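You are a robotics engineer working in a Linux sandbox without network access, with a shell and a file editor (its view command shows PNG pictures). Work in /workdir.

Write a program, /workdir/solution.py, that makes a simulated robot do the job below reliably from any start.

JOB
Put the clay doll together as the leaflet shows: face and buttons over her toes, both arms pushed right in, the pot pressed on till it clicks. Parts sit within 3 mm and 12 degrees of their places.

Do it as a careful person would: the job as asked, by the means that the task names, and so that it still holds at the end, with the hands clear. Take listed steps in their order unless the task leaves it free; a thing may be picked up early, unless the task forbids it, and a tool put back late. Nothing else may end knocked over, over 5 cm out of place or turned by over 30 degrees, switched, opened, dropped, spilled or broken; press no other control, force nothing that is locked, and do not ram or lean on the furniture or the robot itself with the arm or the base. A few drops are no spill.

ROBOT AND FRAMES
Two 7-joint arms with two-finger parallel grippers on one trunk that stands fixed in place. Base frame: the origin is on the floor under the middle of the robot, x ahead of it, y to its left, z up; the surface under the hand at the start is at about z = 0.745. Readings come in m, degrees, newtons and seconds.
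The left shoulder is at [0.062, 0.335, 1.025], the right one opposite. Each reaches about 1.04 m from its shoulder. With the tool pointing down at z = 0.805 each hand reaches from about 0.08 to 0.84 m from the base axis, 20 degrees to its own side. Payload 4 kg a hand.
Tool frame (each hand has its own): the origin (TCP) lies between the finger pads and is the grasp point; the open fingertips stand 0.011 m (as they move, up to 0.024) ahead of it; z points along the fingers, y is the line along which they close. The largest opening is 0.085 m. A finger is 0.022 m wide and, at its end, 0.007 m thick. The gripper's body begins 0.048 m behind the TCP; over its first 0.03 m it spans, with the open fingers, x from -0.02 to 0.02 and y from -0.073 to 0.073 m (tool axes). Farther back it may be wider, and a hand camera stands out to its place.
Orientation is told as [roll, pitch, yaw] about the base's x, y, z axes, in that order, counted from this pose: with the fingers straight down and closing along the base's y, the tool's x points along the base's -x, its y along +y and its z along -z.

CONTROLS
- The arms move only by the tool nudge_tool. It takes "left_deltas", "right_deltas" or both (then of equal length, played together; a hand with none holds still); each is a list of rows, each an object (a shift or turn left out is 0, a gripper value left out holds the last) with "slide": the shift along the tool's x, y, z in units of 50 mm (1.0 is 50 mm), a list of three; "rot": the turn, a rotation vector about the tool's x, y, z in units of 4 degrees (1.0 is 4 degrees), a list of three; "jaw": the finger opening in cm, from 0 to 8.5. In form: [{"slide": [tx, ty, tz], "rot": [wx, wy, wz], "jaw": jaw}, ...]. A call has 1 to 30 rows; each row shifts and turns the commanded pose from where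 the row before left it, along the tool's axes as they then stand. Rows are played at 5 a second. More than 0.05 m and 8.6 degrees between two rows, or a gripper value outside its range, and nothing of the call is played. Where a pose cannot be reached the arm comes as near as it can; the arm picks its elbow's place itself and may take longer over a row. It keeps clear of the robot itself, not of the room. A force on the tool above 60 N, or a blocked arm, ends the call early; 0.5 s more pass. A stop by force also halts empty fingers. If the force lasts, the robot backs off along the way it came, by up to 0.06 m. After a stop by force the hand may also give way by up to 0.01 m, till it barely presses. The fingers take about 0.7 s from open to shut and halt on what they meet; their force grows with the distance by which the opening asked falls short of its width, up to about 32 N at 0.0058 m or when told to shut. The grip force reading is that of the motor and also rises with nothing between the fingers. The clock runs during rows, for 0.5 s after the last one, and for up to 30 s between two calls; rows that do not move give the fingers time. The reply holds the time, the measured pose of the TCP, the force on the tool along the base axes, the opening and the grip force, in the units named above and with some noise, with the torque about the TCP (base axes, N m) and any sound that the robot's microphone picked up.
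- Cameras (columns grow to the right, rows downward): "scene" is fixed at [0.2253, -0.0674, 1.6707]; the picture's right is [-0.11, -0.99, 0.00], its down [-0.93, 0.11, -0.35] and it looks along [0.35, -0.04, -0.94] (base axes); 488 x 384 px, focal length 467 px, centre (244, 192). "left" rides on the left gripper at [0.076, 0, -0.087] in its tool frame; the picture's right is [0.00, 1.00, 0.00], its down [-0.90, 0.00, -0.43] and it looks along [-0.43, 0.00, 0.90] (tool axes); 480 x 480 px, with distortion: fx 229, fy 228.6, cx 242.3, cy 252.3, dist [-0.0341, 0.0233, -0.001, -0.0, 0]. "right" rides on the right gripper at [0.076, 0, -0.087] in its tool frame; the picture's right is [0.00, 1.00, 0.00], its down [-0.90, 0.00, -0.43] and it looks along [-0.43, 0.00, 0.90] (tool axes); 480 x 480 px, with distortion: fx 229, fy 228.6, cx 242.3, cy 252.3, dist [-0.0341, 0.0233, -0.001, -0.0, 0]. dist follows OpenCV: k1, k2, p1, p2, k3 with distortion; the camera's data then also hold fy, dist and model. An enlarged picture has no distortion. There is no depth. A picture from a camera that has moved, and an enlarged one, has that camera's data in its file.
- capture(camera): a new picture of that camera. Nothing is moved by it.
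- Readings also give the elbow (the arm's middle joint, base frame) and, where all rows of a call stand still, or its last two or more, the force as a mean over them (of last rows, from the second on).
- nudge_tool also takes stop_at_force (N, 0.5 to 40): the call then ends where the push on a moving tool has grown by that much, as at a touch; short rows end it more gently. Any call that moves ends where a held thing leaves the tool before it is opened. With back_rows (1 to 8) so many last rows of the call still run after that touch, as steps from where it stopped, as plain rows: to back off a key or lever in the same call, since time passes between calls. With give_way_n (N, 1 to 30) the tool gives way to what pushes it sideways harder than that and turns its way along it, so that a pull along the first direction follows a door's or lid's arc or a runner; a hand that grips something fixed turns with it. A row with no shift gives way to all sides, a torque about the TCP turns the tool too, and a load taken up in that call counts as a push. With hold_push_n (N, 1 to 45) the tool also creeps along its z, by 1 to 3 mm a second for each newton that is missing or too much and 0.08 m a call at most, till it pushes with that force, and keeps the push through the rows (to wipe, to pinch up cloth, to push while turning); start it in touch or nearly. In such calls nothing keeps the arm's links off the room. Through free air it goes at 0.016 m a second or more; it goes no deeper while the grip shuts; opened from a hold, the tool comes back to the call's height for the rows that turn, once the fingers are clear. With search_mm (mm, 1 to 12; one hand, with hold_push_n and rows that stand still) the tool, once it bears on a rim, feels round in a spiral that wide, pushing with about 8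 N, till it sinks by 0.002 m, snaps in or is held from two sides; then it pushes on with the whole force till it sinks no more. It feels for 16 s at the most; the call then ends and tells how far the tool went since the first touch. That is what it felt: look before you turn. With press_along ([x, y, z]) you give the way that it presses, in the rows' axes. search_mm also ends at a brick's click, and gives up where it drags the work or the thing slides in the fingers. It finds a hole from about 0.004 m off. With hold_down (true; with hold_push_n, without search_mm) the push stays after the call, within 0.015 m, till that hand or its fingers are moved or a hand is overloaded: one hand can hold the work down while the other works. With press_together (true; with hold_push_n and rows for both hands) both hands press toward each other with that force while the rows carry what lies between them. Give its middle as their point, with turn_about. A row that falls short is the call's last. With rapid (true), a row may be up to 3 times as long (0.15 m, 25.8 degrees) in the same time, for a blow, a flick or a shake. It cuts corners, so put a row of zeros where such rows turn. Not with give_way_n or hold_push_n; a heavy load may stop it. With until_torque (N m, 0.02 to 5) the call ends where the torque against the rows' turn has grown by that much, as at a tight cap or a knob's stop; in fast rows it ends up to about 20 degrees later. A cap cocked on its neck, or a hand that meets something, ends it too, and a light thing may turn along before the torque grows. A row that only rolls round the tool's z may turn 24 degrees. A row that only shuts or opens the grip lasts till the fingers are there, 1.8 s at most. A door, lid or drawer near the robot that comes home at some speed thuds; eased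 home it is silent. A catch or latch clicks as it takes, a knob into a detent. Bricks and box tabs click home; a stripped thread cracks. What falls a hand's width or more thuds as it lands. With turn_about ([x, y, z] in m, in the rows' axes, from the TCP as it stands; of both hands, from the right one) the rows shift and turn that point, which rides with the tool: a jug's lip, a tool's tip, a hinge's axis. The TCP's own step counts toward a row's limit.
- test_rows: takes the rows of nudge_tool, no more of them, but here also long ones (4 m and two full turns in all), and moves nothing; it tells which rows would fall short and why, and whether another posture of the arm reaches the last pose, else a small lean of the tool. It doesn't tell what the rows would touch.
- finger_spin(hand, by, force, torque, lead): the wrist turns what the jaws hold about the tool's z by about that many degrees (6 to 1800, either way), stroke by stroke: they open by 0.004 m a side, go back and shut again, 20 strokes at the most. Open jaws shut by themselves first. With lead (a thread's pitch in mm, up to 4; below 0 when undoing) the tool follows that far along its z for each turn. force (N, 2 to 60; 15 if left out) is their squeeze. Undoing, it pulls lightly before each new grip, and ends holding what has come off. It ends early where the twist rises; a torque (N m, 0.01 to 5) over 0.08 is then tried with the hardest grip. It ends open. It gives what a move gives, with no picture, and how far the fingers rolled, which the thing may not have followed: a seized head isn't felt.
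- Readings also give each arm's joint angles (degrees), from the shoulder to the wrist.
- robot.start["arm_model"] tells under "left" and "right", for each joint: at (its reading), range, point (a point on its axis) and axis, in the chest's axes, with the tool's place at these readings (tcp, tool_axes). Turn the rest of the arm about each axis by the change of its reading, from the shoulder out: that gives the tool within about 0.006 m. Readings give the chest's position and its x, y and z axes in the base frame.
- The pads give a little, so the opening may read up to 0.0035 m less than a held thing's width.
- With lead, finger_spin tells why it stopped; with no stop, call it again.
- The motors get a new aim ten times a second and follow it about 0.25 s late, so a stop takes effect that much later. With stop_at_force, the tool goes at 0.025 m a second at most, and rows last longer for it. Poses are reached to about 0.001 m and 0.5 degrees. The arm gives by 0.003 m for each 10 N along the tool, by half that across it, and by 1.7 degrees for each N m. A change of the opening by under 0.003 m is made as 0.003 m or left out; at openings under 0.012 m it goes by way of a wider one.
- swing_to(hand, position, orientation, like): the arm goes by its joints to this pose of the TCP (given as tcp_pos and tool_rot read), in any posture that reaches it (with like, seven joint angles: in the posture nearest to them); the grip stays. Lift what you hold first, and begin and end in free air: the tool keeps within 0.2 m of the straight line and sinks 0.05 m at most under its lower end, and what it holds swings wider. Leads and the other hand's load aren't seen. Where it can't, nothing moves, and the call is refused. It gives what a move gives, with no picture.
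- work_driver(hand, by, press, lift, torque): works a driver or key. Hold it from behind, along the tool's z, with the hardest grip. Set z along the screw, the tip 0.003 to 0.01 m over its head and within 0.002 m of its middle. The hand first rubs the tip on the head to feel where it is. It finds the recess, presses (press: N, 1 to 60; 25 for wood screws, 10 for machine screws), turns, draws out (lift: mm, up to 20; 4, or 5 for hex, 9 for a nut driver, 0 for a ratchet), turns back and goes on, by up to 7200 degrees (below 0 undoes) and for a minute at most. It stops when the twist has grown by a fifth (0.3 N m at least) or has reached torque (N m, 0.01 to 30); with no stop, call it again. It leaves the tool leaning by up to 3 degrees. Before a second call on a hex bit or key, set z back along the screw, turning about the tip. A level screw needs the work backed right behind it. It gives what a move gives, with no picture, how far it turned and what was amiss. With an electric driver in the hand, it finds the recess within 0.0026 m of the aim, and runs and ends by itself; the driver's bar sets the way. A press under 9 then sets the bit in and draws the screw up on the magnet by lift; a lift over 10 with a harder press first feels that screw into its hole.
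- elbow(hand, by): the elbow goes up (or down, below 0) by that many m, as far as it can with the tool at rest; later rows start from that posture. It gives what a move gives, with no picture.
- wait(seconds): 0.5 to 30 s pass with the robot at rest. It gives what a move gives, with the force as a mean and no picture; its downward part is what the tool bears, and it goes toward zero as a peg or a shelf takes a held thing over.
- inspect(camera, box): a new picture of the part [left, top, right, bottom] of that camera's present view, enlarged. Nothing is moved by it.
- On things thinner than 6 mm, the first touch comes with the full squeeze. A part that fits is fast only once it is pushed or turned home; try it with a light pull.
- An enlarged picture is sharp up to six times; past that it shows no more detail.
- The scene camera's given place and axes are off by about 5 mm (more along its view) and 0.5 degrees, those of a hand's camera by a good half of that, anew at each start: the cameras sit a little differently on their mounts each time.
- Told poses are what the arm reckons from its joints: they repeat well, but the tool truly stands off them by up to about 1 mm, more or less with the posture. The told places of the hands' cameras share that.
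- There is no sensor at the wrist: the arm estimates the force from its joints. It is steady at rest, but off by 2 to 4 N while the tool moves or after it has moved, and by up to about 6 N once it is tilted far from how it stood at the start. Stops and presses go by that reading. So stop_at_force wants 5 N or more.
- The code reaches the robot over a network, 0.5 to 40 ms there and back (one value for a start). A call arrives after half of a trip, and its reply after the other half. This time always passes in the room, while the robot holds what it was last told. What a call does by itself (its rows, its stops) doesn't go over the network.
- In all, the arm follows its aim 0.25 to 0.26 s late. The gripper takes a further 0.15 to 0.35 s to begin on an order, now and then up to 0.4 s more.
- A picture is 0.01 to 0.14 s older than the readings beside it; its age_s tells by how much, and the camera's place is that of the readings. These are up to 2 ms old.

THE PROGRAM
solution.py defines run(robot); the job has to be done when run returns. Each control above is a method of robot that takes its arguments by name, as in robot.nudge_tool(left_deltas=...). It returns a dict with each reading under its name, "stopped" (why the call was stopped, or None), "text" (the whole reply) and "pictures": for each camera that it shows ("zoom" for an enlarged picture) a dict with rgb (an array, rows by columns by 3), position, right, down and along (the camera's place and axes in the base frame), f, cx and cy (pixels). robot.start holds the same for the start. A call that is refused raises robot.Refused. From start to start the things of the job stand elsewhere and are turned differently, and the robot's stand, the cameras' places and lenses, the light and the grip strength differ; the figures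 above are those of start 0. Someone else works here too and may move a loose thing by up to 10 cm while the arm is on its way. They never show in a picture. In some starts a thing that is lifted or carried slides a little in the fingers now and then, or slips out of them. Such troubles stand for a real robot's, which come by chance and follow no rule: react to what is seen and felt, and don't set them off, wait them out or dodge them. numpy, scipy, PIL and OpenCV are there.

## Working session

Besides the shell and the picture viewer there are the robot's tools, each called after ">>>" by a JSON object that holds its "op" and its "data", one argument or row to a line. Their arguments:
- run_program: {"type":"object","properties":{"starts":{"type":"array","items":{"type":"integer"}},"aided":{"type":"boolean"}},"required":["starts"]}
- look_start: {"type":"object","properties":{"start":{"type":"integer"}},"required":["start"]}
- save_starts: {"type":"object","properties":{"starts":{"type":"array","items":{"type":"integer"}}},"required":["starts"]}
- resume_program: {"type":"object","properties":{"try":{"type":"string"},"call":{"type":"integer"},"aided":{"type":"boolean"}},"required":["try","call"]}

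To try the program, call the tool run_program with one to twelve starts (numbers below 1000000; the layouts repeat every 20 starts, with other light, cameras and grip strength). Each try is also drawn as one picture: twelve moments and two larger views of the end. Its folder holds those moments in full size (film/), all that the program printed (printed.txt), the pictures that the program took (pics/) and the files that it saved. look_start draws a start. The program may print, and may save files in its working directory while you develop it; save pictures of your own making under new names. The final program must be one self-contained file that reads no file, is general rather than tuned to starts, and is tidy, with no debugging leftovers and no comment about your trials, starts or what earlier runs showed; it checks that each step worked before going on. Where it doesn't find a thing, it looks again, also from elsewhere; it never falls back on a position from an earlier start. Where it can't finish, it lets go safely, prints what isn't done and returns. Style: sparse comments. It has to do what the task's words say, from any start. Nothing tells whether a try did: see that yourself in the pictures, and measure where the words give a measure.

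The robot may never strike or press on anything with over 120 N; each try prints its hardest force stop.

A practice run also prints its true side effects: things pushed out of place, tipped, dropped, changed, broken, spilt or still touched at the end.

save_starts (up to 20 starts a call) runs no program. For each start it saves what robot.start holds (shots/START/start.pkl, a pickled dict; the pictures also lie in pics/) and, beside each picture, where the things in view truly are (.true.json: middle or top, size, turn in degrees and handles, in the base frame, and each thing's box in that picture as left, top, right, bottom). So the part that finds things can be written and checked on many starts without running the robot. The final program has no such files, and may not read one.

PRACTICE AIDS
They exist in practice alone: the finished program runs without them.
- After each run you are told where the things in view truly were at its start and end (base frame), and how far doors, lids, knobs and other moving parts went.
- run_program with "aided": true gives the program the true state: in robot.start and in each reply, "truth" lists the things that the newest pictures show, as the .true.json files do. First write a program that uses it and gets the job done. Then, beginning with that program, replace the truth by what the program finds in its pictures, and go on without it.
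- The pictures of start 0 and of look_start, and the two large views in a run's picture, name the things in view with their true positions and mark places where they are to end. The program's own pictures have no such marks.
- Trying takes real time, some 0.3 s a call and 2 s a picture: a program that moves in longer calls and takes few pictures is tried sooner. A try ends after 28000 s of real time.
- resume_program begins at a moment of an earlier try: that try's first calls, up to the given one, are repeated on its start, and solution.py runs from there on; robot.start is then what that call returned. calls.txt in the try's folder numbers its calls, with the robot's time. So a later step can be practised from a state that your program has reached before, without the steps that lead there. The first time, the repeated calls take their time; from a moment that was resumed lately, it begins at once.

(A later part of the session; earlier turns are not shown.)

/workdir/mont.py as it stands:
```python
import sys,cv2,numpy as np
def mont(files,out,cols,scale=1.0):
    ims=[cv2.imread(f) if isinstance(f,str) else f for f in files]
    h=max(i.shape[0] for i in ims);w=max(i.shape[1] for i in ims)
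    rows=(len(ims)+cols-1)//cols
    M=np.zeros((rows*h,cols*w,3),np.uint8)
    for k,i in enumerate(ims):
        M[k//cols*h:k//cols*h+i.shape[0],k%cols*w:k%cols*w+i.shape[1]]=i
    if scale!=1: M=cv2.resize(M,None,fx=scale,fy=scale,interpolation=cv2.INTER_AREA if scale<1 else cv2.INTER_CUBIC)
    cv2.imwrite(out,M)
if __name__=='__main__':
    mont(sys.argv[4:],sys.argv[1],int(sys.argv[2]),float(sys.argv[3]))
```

>>> {"op": "run_program", "data": {
  "starts": [0],
  "aided": true
}}

```text
start 0: the program ran to its end; ended at 816 s after 625 calls; force stops 0; side effects: dl arm up is still touched; picture: runs/014_start0/film.png
truly, at the start (base frame, m): doll skirt middle [0.628, 0.04, 0.788], turned -90.0 degrees; doll belt middle [0.523, 0.12, 0.767], turned -90.0 degrees; doll bodice middle [0.628, 0.12, 0.779], turned -90.0 degrees; doll necklace middle [0.523, 0.04, 0.766], turned -90.0 degrees; doll head middle [0.48, -0.193, 0.772], turned 12.0 degrees; head pad middle [0.523, -0.29, 0.766], turned -90.0 degrees; raised arm middle [0.628, -0.264, 0.83], turned -90.0 degrees; lowered arm middle [0.62, -0.303, 0.789], turned -90.0 degrees; doll pot middle [0.681, -0.128, 0.767], turned -16.0 degrees; doll plinth middle [0.578, -0.085, 0.835], turned -90.0 degrees; doll board middle [0.578, -0.085, 0.778], turned -90.0 degrees
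truly, at the end (base frame, m): doll skirt middle [0.578, -0.09, 0.795], turned -90.0 degrees; doll belt middle [0.578, -0.091, 0.824], turned -89.0 degrees; doll bodice middle [0.578, -0.092, 0.844], turned -89.0 degrees; doll necklace middle [0.578, -0.093, 0.864], turned -89.0 degrees; doll head middle [0.583, -0.094, 0.884], turned -89.0 degrees; head pad middle [0.578, -0.095, 0.904], turned -91.0 degrees; raised arm middle [0.577, -0.061, 0.878], turned -91.0 degrees; lowered arm middle [0.62, -0.303, 0.789], turned -90.0 degrees; doll pot middle [0.578, -0.095, 0.923], turned -16.0 degrees; doll plinth middle [0.578, -0.091, 0.836], turned -89.0 degrees; doll board middle [0.578, -0.085, 0.778], turned -90.0 degrees; doll leaflet middle [0.854, -0.045, 0.878], turned -82.0 degrees; orange t-shirt middle [0.721, 0.355, 0.777], its own corners (two of the hem, then the upper outer ends) [[0.642, 0.35, 0.746], [0.714, 0.358, 0.746], [0.77, 0.256, 0.746], [0.666, 0.432, 0.746]], the middle of its top edge [0.805, 0.332, 0.75], 20% lying open
RUE d[ 0.51 -1.51 -1.42] yaw -1.0 tilt 0
[605 801s]   REL [-0.38  8.81  0.19] [-0.3  -0.76 -2.04] doll plinth [578.96 -85.4  754.74] [ 0.02  0.   -0.59] TRUE d[ 0.96 -0.44 -0.26] yaw 0.0 tilt 0 [0.76 0.77 0.8  0.   0.81 0.43]
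[606 803s]    out 7.0 miss [ 0.06  1.3  -0.28] 2.2 F [ 0.9  1.1 -0.8] 0.0084
[607 804s]    out 6.0 miss [0.06 1.4  0.12] 2.2 F [ 0.6  2.  -0.4] 0.0084
[609 804s] present 0.70 0.62 raised arm [578.7  -61.13 848.33] [-0.09 -0.48 -1.9 ] TRUE d[ 0.67 -0.93 -1.32] yaw -1.0 tilt 0
[609 804s]   REL [-0.21  7.26  0.07] [-0.15 -0.57 -2.12] doll plinth [579.01 -85.3  754.98] [ 0.02 -0.   -0.52] TRUE d[ 1.01  0.67 -0.02] yaw 0.0 tilt 0 [0.78 0.85 0.81 0.   0.85 0.37]
[610 806s]    out 5.0 miss [0.18 1.65 0.07] 2.2 F [ 0.6  2.  -0.4] 0.0084
[611 807s]    out 4.0 miss [0.47 1.35 0.58] 2.3 F [0.6 3.  1. ] 0.0084
[613 807s] present 0.76 0.60 raised arm [579.01 -63.65 849.06] [-0.36 -0.77 -2.67] TRUE d[ 0.93 -1.32 -1.62] yaw -1.0 tilt 1
[613 807s]   REL [0.09 4.75 0.86] [-0.44 -0.86 -2.82] doll plinth [579.   -85.29 754.99] [ 0.02  0.   -0.67] TRUE d[ 1.    2.68 -1.01] yaw 0.0 tilt 2 [0.77 0.83 0.8  0.   0.46 0.37]
[614 809s]    out 3.0 miss [1.03 0.68 1.21] 2.9 F [0.4 3.3 1. ] 0.0084
[615 810s]    out 2.0 miss [0.63 1.28 1.31] 3.0 F [0.5 3.9 3.1] 0.0084
[617 810s] present 0.73 0.62 raised arm [578.4  -65.38 849.75] [-0.4  -0.91 -3.37] TRUE d[ 0.34 -1.02 -0.94] yaw -1.0 tilt 1
[617 810s]   REL [-0.49  3.02  1.51] [-0.49 -1.02 -3.61] doll plinth [578.97 -85.26 755.06] [ 0.02  0.   -0.76] TRUE d[ 0.97  3.71 -0.94] yaw 0.0 tilt 2 [0.79 0.85 0.78 0.   0.33 0.  ]
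[618 812s]    out 1.0 miss [0.2  2.6  0.73] 3.8 F [0.8 3.8 3.4] 0.0084
[619 813s]    out 0.0 miss [-0.01  2.4   1.23] 3.8 F [0.5 4.6 4.8] 0.0084
[621 813s] present 0.76 0.63 raised arm [578.34 -66.76 849.81] [-0.5  -1.   -3.44] TRUE d[ 1.25 -1.35 -0.88] yaw -1.0 tilt 1
[621 813s]   REL [-0.57  1.71  1.69] [-0.6  -1.13 -3.71] doll plinth [578.99 -85.35 754.91] [ 0.02  0.   -0.71] TRUE d[ 0.99  4.62 -1.09] yaw 0.0 tilt 3 [0.78 0.84 0.8  0.   0.26 0.17]
[622 815s]    out -1.0 miss [0.31 2.11 1.35] 3.9 F [0.7 5.  5. ] 0.0084
[623 816s]    out -2.0 miss [0.41 3.21 1.05] 4.0 F [0.4 5.4 6.3] 0.0081
[625 816s] present 0.77 0.63 raised arm [578.47 -67.73 849.88] [-0.6  -1.04 -4.47] TRUE d[ 1.48 -0.27 -0.83] yaw -1.0 tilt 1
[625 816s]   REL [-0.43  0.53  1.44] [-0.71 -1.18 -4.68] doll plinth [578.96 -85.14 755.19] [ 0.02  0.   -0.66] TRUE d[ 0.96  5.83 -0.81] yaw 1.0 tilt 2 [0.78 0.87 0.78 0.   0.2  0.13]
```

```bash
cd /workdir; grep -v -E "travel|present|trim" runs/014_start0/printed.txt | sed -n '14,400p' | sed -E 's/doll plinth.*TRUE/plinth/; s/ +/ /g' | cut -c1-150 | awk '!/ out /{print;next} {n++; if(n%3==0)print}' | head -150
```

```text
[60 71s] sightings head [[ 480. -202.5 765. ]
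 [ 705. 270. 765. ]
 [ 682.5 -135. 765. ]]
[70 94s] sightings pot [[ 687.5 -130. 762.5]
 [ 742.5 292.5 762.5]
 [ 772.5 250. 762.5]]
[74 104s] === SAVED survey
[74 104s] GRASP skirt left az -90 tilt 48 axis [1. 0. 0.] centre in tool [-6.39 0. 3.44]
[85 126s] shut 0.0563 [ 1.3 -0.4 -1.6]
[98 144s] REL [ 1.67 53.85 155.38] [-0.07 0.18 0.31] plinth d[-1.18 -0.09 -0.67] yaw 0.0 tilt 0 [0.97 0.98 0.94 0.98 1. 0.96]
[108 153s] REL [ 0.22 -0.29 149.85] [-0.2 0.17 -0.73] plinth d[-1.17 -0.1 -0.52] yaw 0.0 tilt 0 [0.97 0.98 0.93 0.97 0.93 0.94]
[111 156s] out 147.2 miss [-0.53 -0.23 -0.87] 0.8 F [ 0.4 -0.6 -1. ] 0.0563
[114 158s] out 144.4 miss [-0.23 -0.33 -0.06] 0.8 F [ 0.2 0.3 -0.8] 0.0563
[117 160s] out 141.6 miss [-0.43 -0.63 -0.85] 0.8 F [ 1.1 0.7 -1.2] 0.0563
[120 162s] out 138.7 miss [-0.03 -0.43 -0.63] 0.8 F [ 0.7 -0.5 -1.4] 0.0563
[123 164s] out 135.9 miss [-0.13 0.27 0.28] 0.8 F [ 1.1 -1. -1.4] 0.0563
[126 167s] out 112.7 miss [ 0.17 -0.33 -0.65] 0.8 F [ 0.8 -0.7 -0.9] 0.0563
[129 170s] out 79.2 miss [ 0.17 0.26 -0.45] 0.8 F [ 0.6 1.1 -1.7] 0.0563
[132 174s] out 45.7 miss [ 0.07 0.56 -0.85] 0.8 F [ 1. -0.6 -1.3] 0.0563
[135 177s] out 12.2 miss [-0.03 -0.54 -0.45] 0.8 F [ 1.5 -1.5 -0.7] 0.0563
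[142 194s] === SAVED skirt
[142 194s] GRASP belt left az -105 tilt 48 axis [-0.97 0.26 0. ] centre in tool [-8.41 -0. 21. ]
[153 220s] shut 0.028 [ 0.4 -1.3 -0.3]
[166 236s] REL [ 8.91 38.52 107.33] [-0.42 -0.35 -0.4 ] plinth d[ 0.83 -0.08 -0.05] yaw 0.0 tilt 0 [0.8 0.74 0.86 0.97 0.79 0.95]
[176 245s] REL [ 0.17 -0.33 100.97] [0.65 0.23 0.28] plinth d[ 0.77 -0.17 -0.35] yaw 0.0 tilt 0 [0.76 0.74 0.87 0.96 0.77 0.97]
[184 251s] REL [ -0.28 -0.34 100.52] [-0.36 -0. -0.11] plinth d[ 0.81 -0.05 -0.11] yaw 0.0 tilt 0 [0.81 0.75 0.87 0.95 0.53 0.98]
[192 257s] REL [ 0.34 0.26 100.01] [-0.44 -0.02 -0.18] plinth d[ 0.78 -0.09 -0.2 ] yaw 0.0 tilt 0 [0.78 0.76 0.88 0.95 0.57 0.97]
[194 258s] out 98.1 miss [-0.13 -0.66 -0.19] 0.5 F [-0.4 -1.1 -1.1] 0.028
[197 261s] out 95.3 miss [ 0.07 -0.36 0.52] 0.5 F [-0.3 -1.1 -1. ] 0.028
[200 263s] out 92.5 miss [-0.03 -0.46 -0.06] 0.5 F [ 0.4 -0.6 -0.2] 0.028
[203 265s] out 89.7 miss [-0.14 0.44 0.45] 0.5 F [-0.3 -0.6 -0.4] 0.028
[206 267s] out 86.9 miss [-0.04 0.34 -0.24] 0.5 F [-0.3 -0.6 -0.7] 0.028
[209 270s] out 73.0 miss [-0.64 -0.26 -0.26] 0.4 F [-1.2 0. -0.3] 0.028
[212 274s] out 37.0 miss [ 0.06 -0.16 -0.46] 0.5 F [0.5 0. 1.2] 0.028
[215 278s] out 1.0 miss [ 0.35 -0.37 -0.46] 0.4 F [-0.5 -0.2 0.7] 0.028
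[221 293s] === SAVED belt
[221 293s] GRASP bodice left az -90 tilt 48 axis [-1. -0. -0.] centre in tool [-2.23 0.29 15.99]
[231 307s] shut 0.0235 [ 1.1 0.4 -1. ]
[243 322s] REL [-2.01 44.32 98.41] [-0.45 -0.44 0.03] plinth d[ 0.85 -0.02 -0.55] yaw 0.0 tilt 0 [0.92 0.89 0.88 0.97 0.92 0.94]
[253 331s] REL [-0.12 -0.59 92.01] [ 0.19 -0.62 0.26] plinth d[ 0.81 0.1 -0.34] yaw 0.0 tilt 0 [0.92 0.89 0.88 0.97 0. 0.99]
[261 337s] REL [-0.73 0.47 91.79] [0.3 0.31 0.46] plinth d[ 0.84 0.08 -0.38] yaw 0.0 tilt 0 [0.92 0.89 0.88 0.97 0. 0.96]
[269 343s] REL [ 1.05 -0.04 92.64] [ 0.1 -0.44 -0.26] plinth d[ 0.85 -0.07 -0.78] yaw 0.0 tilt 0 [0.92 0.89 0.88 0.97 0. 0.96]
[272 346s] out 89.2 miss [1.08 0.1 0.17] 0.5 F [ 0.4 -1.6 -0.4] 0.0235
[275 348s] out 86.4 miss [ 0.38 -0.2 -0.02] 0.5 F [ 0. -1.7 -0.8] 0.0235
[278 350s] out 83.6 miss [ 0.47 -0.1 0.29] 0.5 F [-0.5 -1.5 -0.6] 0.0235
[281 352s] out 80.7 miss [-0.03 0.2 0.5 ] 0.5 F [-0.4 -0.9 -1. ] 0.0235
[284 354s] out 77.9 miss [ 0.07 -0.6 -0.18] 0.5 F [ 0.4 0.3 -0.4] 0.0235
[287 357s] out 55.3 miss [-0.13 -0.3 0.67] 0.5 F [ 0.7 -0.3 1.1] 0.0235
[290 361s] out 22.7 miss [0.26 0.2 0.74] 0.5 F [ 0.9 -1.4 0.7] 0.0235
[298 379s] === SAVED bodice
[298 379s] GRASP necklace left az -105 tilt 48 axis [-0.97 0.26 0. ] centre in tool [-8.04 -0. 21.11]
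[308 403s] shut 0.0213 [ 2. -2.3 0.2]
[321 418s] REL [ 9.05 33.48 67.48] [-0.49 -0.21 -1.05] plinth d[ 0.9 0.02 -0.19] yaw 0.0 tilt 0 [0.83 0.76 0.86 0.98 0.83 0.97]
[331 428s] REL [-0.13 0.7 60.25] [-0.1 0.16 -0.08] plinth d[ 0.89 0.09 -0.07] yaw 0.0 tilt 0 [0.84 0.76 0.86 0.97 0.4 0.99]
[339 434s] REL [ 0.76 -0.26 60. ] [ 0.09 -0.05 -0.63] plinth d[ 0.87 -0.12 -0.51] yaw 0.0 tilt 0 [0.83 0.75 0.85 0.98 0.7 0.97]
[347 440s] REL [-0.47 0.28 59.86] [-0.03 -0.01 0.64] plinth d[ 0.79 -0.32 -1.01] yaw 0.0 tilt 0 [0.72 0.75 0.85 0.97 0.7 0.98]
[348 442s] out 59.1 miss [ 0.1 -0.98 -0.91] 0.6 F [-0.6 -1.3 -1.2] 0.0213
[351 444s] out 56.2 miss [-0.4 0.32 -0.49] 0.6 F [ 0.2 -1.5 0.4] 0.0213
[354 446s] out 53.4 miss [-0.4 -0.78 -0.58] 0.6 F [ 0.3 -0.3 0.4] 0.0213
[357 448s] out 50.6 miss [-0.3 0.22 0.43] 0.6 F [ 0.8 -0.6 0.4] 0.0213
[360 450s] out 47.8 miss [ 0.1 -0.08 -0.66] 0.6 F [ 0.6 -0.6 0.1] 0.0213
[363 452s] out 45.0 miss [ 0.1 -0.18 -0.04] 0.6 F [ 0.8 -0.7 0.5] 0.0213
[366 456s] out 12.0 miss [-0.21 0.01 0.06] 0.6 F [ 0.1 -1.2 -0.3] 0.0213
[373 472s] === SAVED necklace
[373 472s] GRASP head right az 147 tilt 24 axis [ 0.71 -0.71 -0. ] centre in tool [ 3.14 3.43 14.21]
[383 494s] shut 0.0372 [-1.9 0.3 -1.6]
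[398 516s] REL [33.91 33.94 59.06] [-0.02 -0.08 4.37] plinth d[-0.17 -0.26 -0.38] yaw 0.0 tilt 0 [0.75 0.89 0.95 0.99 0.87 0.94]
[408 526s] REL [ 0.45 0.23 52.62] [0.22 0.17 0.69] plinth d[-0.22 -0.32 -0.61] yaw 0.0 tilt 0 [0.8 0.86 0.94 1. 0.87 0.99]
[416 532s] REL [ 0.33 -0.01 53.14] [ 0.45 -0.08 0.12] plinth d[-0.31 -0.4 -0.87] yaw 0.0 tilt 0 [0.74 0.87 0.92 1. 0.84 0.98]
[418 534s] out 51.1 miss [ 0.19 -0.35 -0.31] 0.5 F [ 1.4 -1.3 0.1] 0.0372
[421 536s] out 48.3 miss [ 0.19 0.05 -0.09] 0.5 F [ 0.4 -0.2 -1. ] 0.0372
[424 539s] out 45.5 miss [-0.21 0.35 0.52] 0.5 F [-0.8 -0.1 -0.9] 0.0372
[427 541s] out 42.7 miss [-0.11 0.55 0.33] 0.5 F [ 1.1 0.4 -1.2] 0.0372
[430 543s] out 39.9 miss [ 0.89 0.15 -0.66] 0.4 F [-0.7 -1.6 -0.7] 0.0372
[433 545s] out 28.7 miss [ 0.39 0.05 -0.43] 0.5 F [ 0.2 -1.3 -0.7] 0.0372
[436 549s] out 1.0 miss [-0.02 0.15 -0.48] 0.5 F [-1.1 -1.8 -0.1] 0.0372
[442 563s] === SAVED head
[442 563s] GRASP pad right az 90 tilt 36 axis [1. 0. 0.] centre in tool [-7.89 0. 21.09]
[452 591s] shut 0.0249 [ 0.6 -0.1 -1.3]
[465 606s] REL [-14.69 -34.65 24.13] [ 0.64 -2.14 -0.35] plinth d[-0.34 -0.13 -0.54] yaw 0.0 tilt 0 [0.83 0.81 0.86 0.97 0.79 0.98]
[475 616s] REL [ 0.43 -0.07 18.93] [ 0.09 -0.15 -0.3 ] plinth d[-0.3 -0.08 -0.68] yaw 0.0 tilt 0 [0.79 0.84 0.86 0.98 0.86 0.95]
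[478 619s] out 16.2 miss [ 0.44 -0.11 0.63] 0.3 F [ 0.7 0.9 -0.2] 0.0249
[481 621s] out 13.4 miss [-0.06 0.19 -0.05] 0.3 F [0.7 0.8 1.5] 0.0249
[484 623s] out 10.6 miss [ 0.14 -0.12 0.66] 0.3 F [ 0.6 1. -0.5] 0.0249
[487 625s] out 7.8 miss [-0.06 0.08 0.07] 0.3 F [ 0.4 -0.8 0.7] 0.0249
[490 628s] out 4.9 miss [-0.06 0.08 0.58] 0.3 F [-0.7 1. -1.6] 0.0249
[498 643s] === SAVED pad
[498 643s] GRASP pot right az 92 tilt 36 axis [0. 1. 0.] centre in tool [-4.62 0. 16.94]
[508 670s] shut 0.0291 [-0.4 -1.6 0.3]
[522 686s] REL [ -0.11 -40.96 16.54] [-0.02 0.18 0.24] plinth d[-0.34 -0.27 -0.08] yaw 0.0 tilt 0 [0.84 0.85 0.87 0.91 0.75 0.94]
[532 697s] REL [ 0.26 0.3 11.89] [ 0.11 -0.18 -1.56] plinth d[-0.32 -0.22 -0.21] yaw 0.0 tilt 0 [0.79 0.84 0.88 0.91 0.87 0.82]
[540 704s] REL [-0.47 0.29 11.79] [ 0.13 0.48 -1.22] plinth d[-0.31 -0.22 -0.27] yaw 0.0 tilt 0 [0.83 0.79 0.89 0.9 0.9 0.84]
[541 706s] out 10.7 miss [ 0.95 0.01 -0.04] 1.3 F [-1.4 0.3 0.4] 0.0291
[544 708s] out 7.8 miss [-0.05 0.21 -0.09] 1.3 F [-0.2 -1.4 -0.7] 0.0291
[547 710s] out 4.8 miss [ 0.45 -0.29 -0.04] 1.3 F [-2.1 0.1 -1.5] 0.0291
[550 712s] out 1.9 miss [-0.05 0.11 -0.09] 1.3 F [-0.2 1.8 1. ] 0.0291
[558 729s] === SAVED pot
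[558 729s] GRASP raised arm left az -88 tilt 38 axis [-1. 0. 0.] centre in tool [ 9.34 0. 21.9 ]
[569 763s] shut 0.0084 [ 0.3 -1.2 -0.5]
[583 781s] REL [-7.46 72.4 -0.16] [-0.19 -0.8 -3.07] plinth d[0.99 0.01 0.25] yaw 0.0 tilt 0 [0.79 0.85 0.83 0. 0.8 0. ]
[593 792s] REL [ 0.17 13.88 -0.04] [-0.03 -0.25 -0.34] plinth d[ 1.01 -0.17 0.05] yaw 0.0 tilt 0 [0.78 0.84 0.8 0. 0.9 0.5 ]
[594 794s] out 13.0 miss [-0.04 -0.19 0.04] 0.4 F [ 1.8 -0.3 -1.7] 0.0084
[597 795s] REL [ 0.01 11.83 -0.11] [-0. -0.4 -1.02] plinth d[ 1. -0.09 0.19] yaw 0.0 tilt 0 [0.78 0.86 0.8 0. 0.89 0.43]
[599 798s] out 10.0 miss [ 0.1 -0.03 0.08] 1.1 F [ 1.4 0.3 -1.4] 0.0084
[601 798s] REL [-0.18 10.01 -0.04] [ 0.02 -0.42 -1.66] plinth d[ 0.93 -0.02 0.29] yaw 0.0 tilt 0 [0.79 0.81 0.79 0. 0.85 0.37]
[605 801s] REL [-0.38 8.81 0.19] [-0.3 -0.76 -2.04] plinth d[ 0.96 -0.44 -0.26] yaw 0.0 tilt 0 [0.76 0.77 0.8 0. 0.81 0.43]
[606 803s] out 7.0 miss [ 0.06 1.3 -0.28] 2.2 F [ 0.9 1.1 -0.8] 0.0084
[609 804s] REL [-0.21 7.26 0.07] [-0.15 -0.57 -2.12] plinth d[ 1.01 0.67 -0.02] yaw 0.0 tilt 0 [0.78 0.85 0.81 0. 0.85 0.37]
[611 807s] out 4.0 miss [0.47 1.35 0.58] 2.3 F [0.6 3. 1. ] 0.0084
[613 807s] REL [0.09 4.75 0.86] [-0.44 -0.86 -2.82] plinth d[ 1. 2.68 -1.01] yaw 0.0 tilt 2 [0.77 0.83 0.8 0. 0.46 0.37]
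[617 810s] REL [-0.49 3.02 1.51] [-0.49 -1.02 -3.61] plinth d[ 0.97 3.71 -0.94] yaw 0.0 tilt 2 [0.79 0.85 0.78 0. 0.33 0. ]
[618 812s] out 1.0 miss [0.2 2.6 0.73] 3.8 F [0.8 3.8 3.4] 0.0084
[621 813s] REL [-0.57 1.71 1.69] [-0.6 -1.13 -3.71] plinth d[ 0.99 4.62 -1.09] yaw 0.0 tilt 3 [0.78 0.84 0.8 0. 0.26 0.17]
[623 816s] out -2.0 miss [0.41 3.21 1.05] 4.0 F [0.4 5.4 6.3] 0.0081
[625 816s] REL [-0.43 0.53 1.44] [-0.71 -1.18 -4.68] plinth d[ 0.96 5.83 -0.81] yaw 1.0 tilt 2 [0.78 0.87 0.78 0. 0.2 0.13]
```

View /workdir/runs/014_start0/film.png

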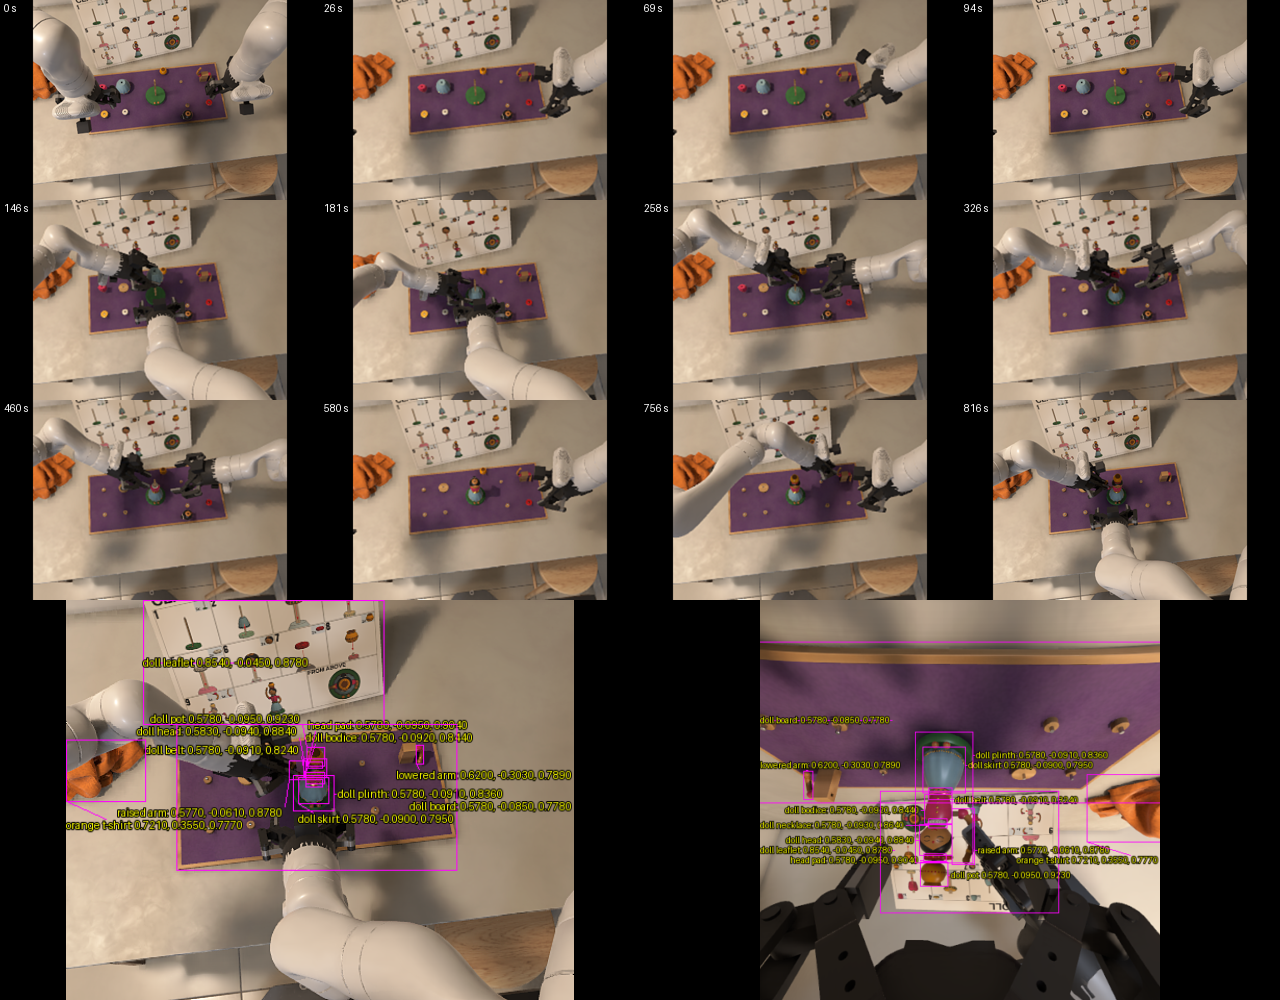

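```bash
cd /workdir; R=runs/014_start0; grep -E "^\[(54[6-9]|55[0-7]|56[0-9]|57[0-9]|58[0-9])" $R/printed.txt | sed -E 's/ +/ /g'| cut -c1-190; ls $R/pics | tail -32 | tr '\n' ' '; ls $R/d05[6-9]* $R/d06* | xargs -n1 basename | tr '\n' ' '
```

```text
[546 710s] out 5.8 miss [-0.25 0.51 -0.32] 1.3 F [-0.4 1.6 -0.5] 0.0291
[547 710s] out 4.8 miss [ 0.45 -0.29 -0.04] 1.3 F [-2.1 0.1 -1.5] 0.0291
[548 711s] out 3.8 miss [ 0.35 0.01 -0.06] 1.3 F [-1.4 0.6 -0.2] 0.0291
[549 712s] out 2.8 miss [-0.05 0.11 0.93] 1.3 F [-1.6 2.4 -0.5] 0.0291
[550 712s] out 1.9 miss [-0.05 0.11 -0.09] 1.3 F [-0.2 1.8 1. ] 0.0291
[551 713s] out 0.9 miss [0.05 0.11 0.79] 1.3 F [-0.3 1.8 3.5] 0.0291
[552 714s] out -0.1 miss [0.15 0.11 1.68] 1.3 F [-0.7 2. 5.6] 0.0291
[555 717s] present 0.84 0.70 pot [577.64 -86.17 908.82] [ 0.12 0.03 -0.31] TRUE d[-0.35 -1.2 0.32] yaw 74.0 tilt 0
[556 720s] travel right [ 450. -270. 1040.] az 75 tilt 20 cam 0.3 [-17. 10. -12. 100. -19. 67. 87.] [-16. 2. -19. -1. 4. -1. -4.] [0.]
[561 756s] travel left [ 626.38 -222.98 868.64] az -88 tilt 38 cam 0.6 [ 25. 64. -23. 47. -14. 48. 64.] [ -4. 2. -12. -0. 15. -0. -7.] [0.04]
[562 756s] present 0.77 0.45 raised arm [ 629.12 -272.15 802.35] [-1.86 -0.14 0.73] TRUE d[ 0.96 -1.11 -0.5 ] yaw 0.0 tilt 2
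[564 757s] present 0.72 0.39 raised arm [ 629.22 -271.9 802.44] [-1.86 -0.15 2.08] TRUE d[ 0.9 -0.87 -0.41] yaw 0.0 tilt 2
[569 763s] shut 0.0084 [ 0.3 -1.2 -0.5]
[572 766s] present 0.74 0.59 raised arm [ 628.25 -256.53 803.21] [-0.69 1.08 2.42] TRUE d[ 0.49 -1.04 0.5 ] yaw -1.0 tilt 1
[574 774s] travel right [469.03 -68.51 921.65] az 0 tilt 45 cam -0.7 [ 38. 25. -21. 126. 92. 44. 46.] [ -9. 2. -12. -0. 1. 6. 0.] [0.19]
[575 774s] present 0.85 0.91 plinth [577.52 -85.59 754.42] [ 0.02 0. -0.55] TRUE d[-0.48 -0.61 -0.58] yaw 0.0 tilt 0
[579 781s] travel left [570.93 32.8 885.92] az -89 tilt 37 cam 0.6 [ -6. 46. -32. 88. -20. 41. 90.] [-2. 1. -5. -0. 6. -1. -5.] [0.]
[583 781s] present 0.72 0.63 raised arm [571.31 4.36 848.63] [-0.25 -0.75 -2.95] TRUE d[ 0.28 -0.36 -0.03] yaw -4.0 tilt 1
[583 781s] REL [-7.46 72.4 -0.16] [-0.19 -0.8 -3.07] doll plinth [578.99 -84.97 755.25] [ 0.02 -0. -0.57] TRUE d[0.99 0.01 0.25] yaw 0.0 tilt 0 [0.79 0.85 0.83 0. 0.8 0. ]
642_zoom.json 642_zoom.png 643_zoom.json 643_zoom.png 647_zoom.json 647_zoom.png 648_zoom.json 648_zoom.png 651_zoom.json 651_zoom.png 652_zoom.json 652_zoom.png 655_zoom.json 655_zoom.png 656_zoom.json 656_zoom.png 659_zoom.json 659_zoom.png 660_zoom.json 660_zoom.png 663_zoom.json 663_zoom.png 664_zoom.json 664_zoom.png 667_zoom.json 667_zoom.png 668_zoom.json 668_zoom.png 671_zoom.json 671_zoom.png 672_zoom.json 672_zoom.png d0562_096_raised_arm.jpg d0564_097_raised_arm.jpg d0572_098_raised_arm.jpg d0575_099_plinth.jpg d0583_100_raised_arm.jpg d0583_101_rel.jpg d0593_102_raised_arm.jpg d0593_103_rel.jpg d0597_104_raised_arm.jpg d0597_105_rel.jpg d0601_106_raised_arm.jpg d0601_107_rel.jpg d0605_108_raised_arm.jpg d0605_109_rel.jpg d0609_110_raised_arm.jpg d0609_111_rel.jpg d0613_112_raised_arm.jpg d0613_113_rel.jpg d0617_114_raised_arm.jpg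 d0617_115_rel.jpg d0621_116_raised_arm.jpg d0621_117_rel.jpg d0625_118_raised_arm.jpg d0625_119_rel.jpg 
```

```bash
cd /workdir; R=$PWD/runs/014_start0; ./py mont.py /tmp/a.png 2 0.8 $R/d0555* $R/d0593_102* $R/d0601_106* $R/d0609_110* $R/d0617_114* $R/d0625_118*
```

```text
(no output)
```

View /tmp/a.png

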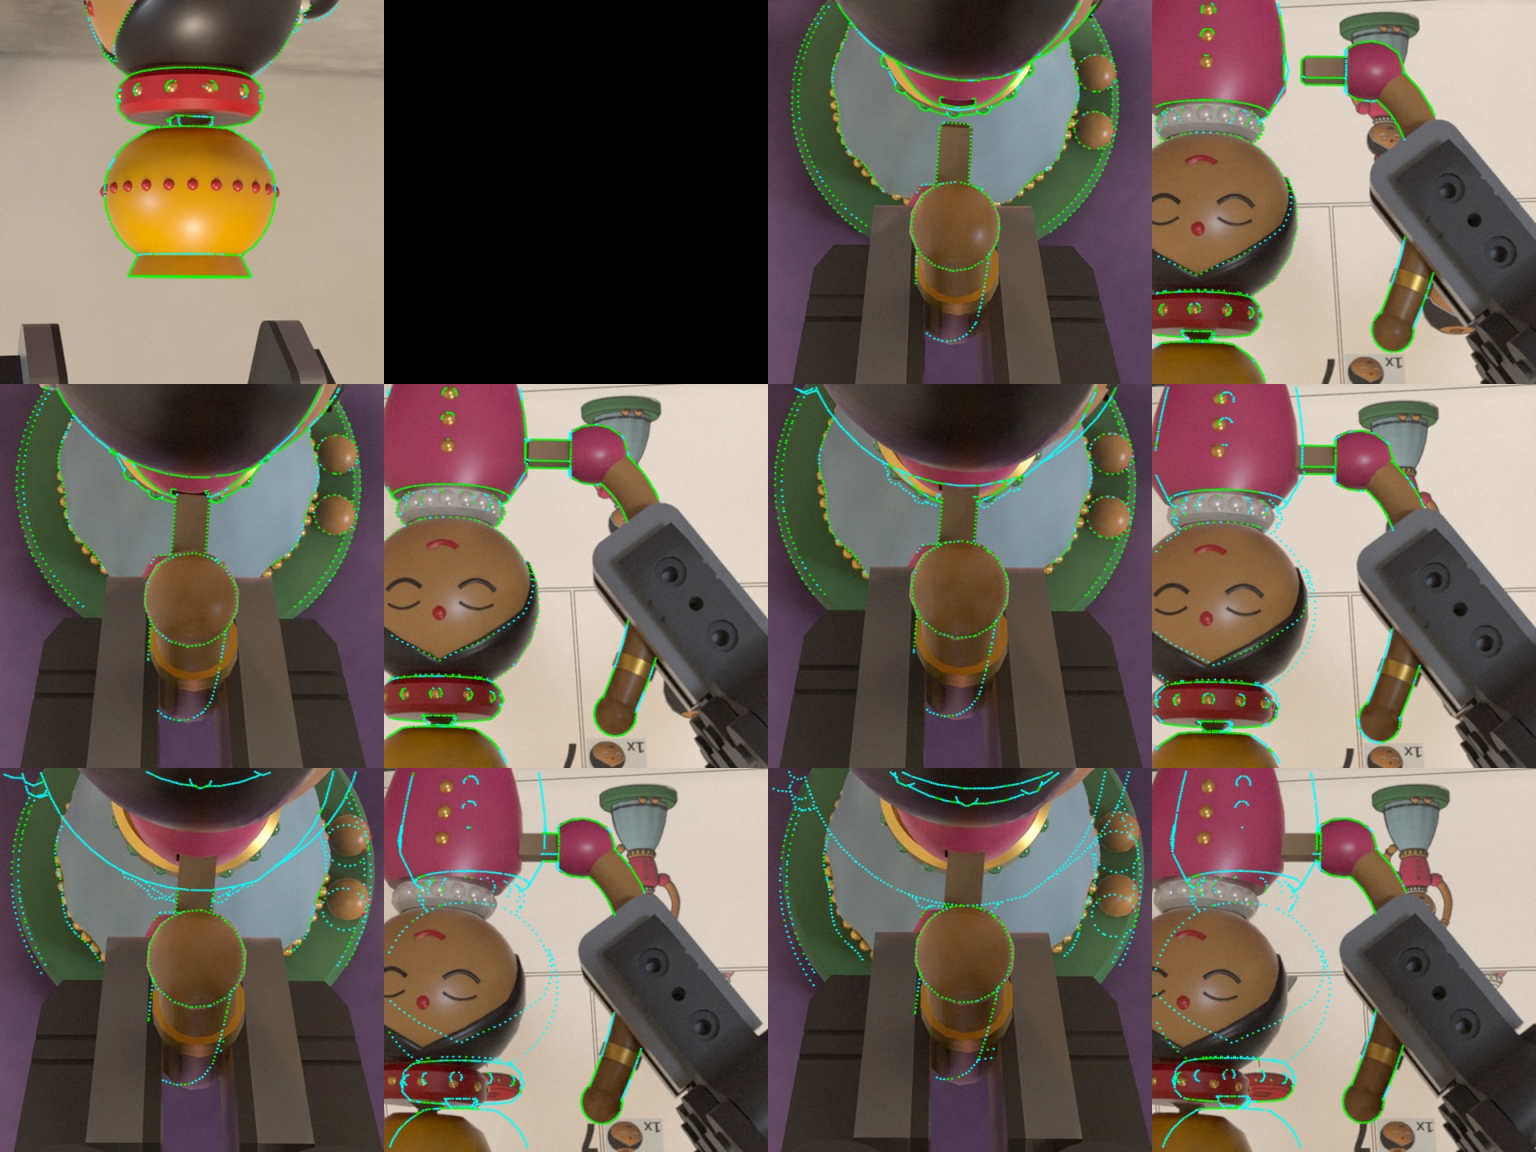

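```bash
cd /workdir; ./py - <<'EOF'
import cv2,glob,numpy as np
from mont import mont
R='runs/014_start0/pics/'
ims=[]
for n,(x,y) in zip((642,647,651,655),((238,150),(238,150),(238,145),(238,140))):
    im=cv2.imread(R+f'{n}_zoom.png')[y-60:y+60,x-60:x+60];ims.append(cv2.resize((255*(im/255.)**.6).astype(np.uint8),None,fx=3,fy=3,interpolation=cv2.INTER_CUBIC))
for n,(x,y) in zip((643,648,652,656),((200,88),)*4):
    im=cv2.imread(R+f'{n}_zoom.png')[y-60:y+60,x-60:x+60];ims.append(cv2.resize((255*(im/255.)**.6).astype(np.uint8),None,fx=3,fy=3,interpolation=cv2.INTER_CUBIC))
mont(ims,'/tmp/a.png',4)
EOF
```

```text
(no output)
```

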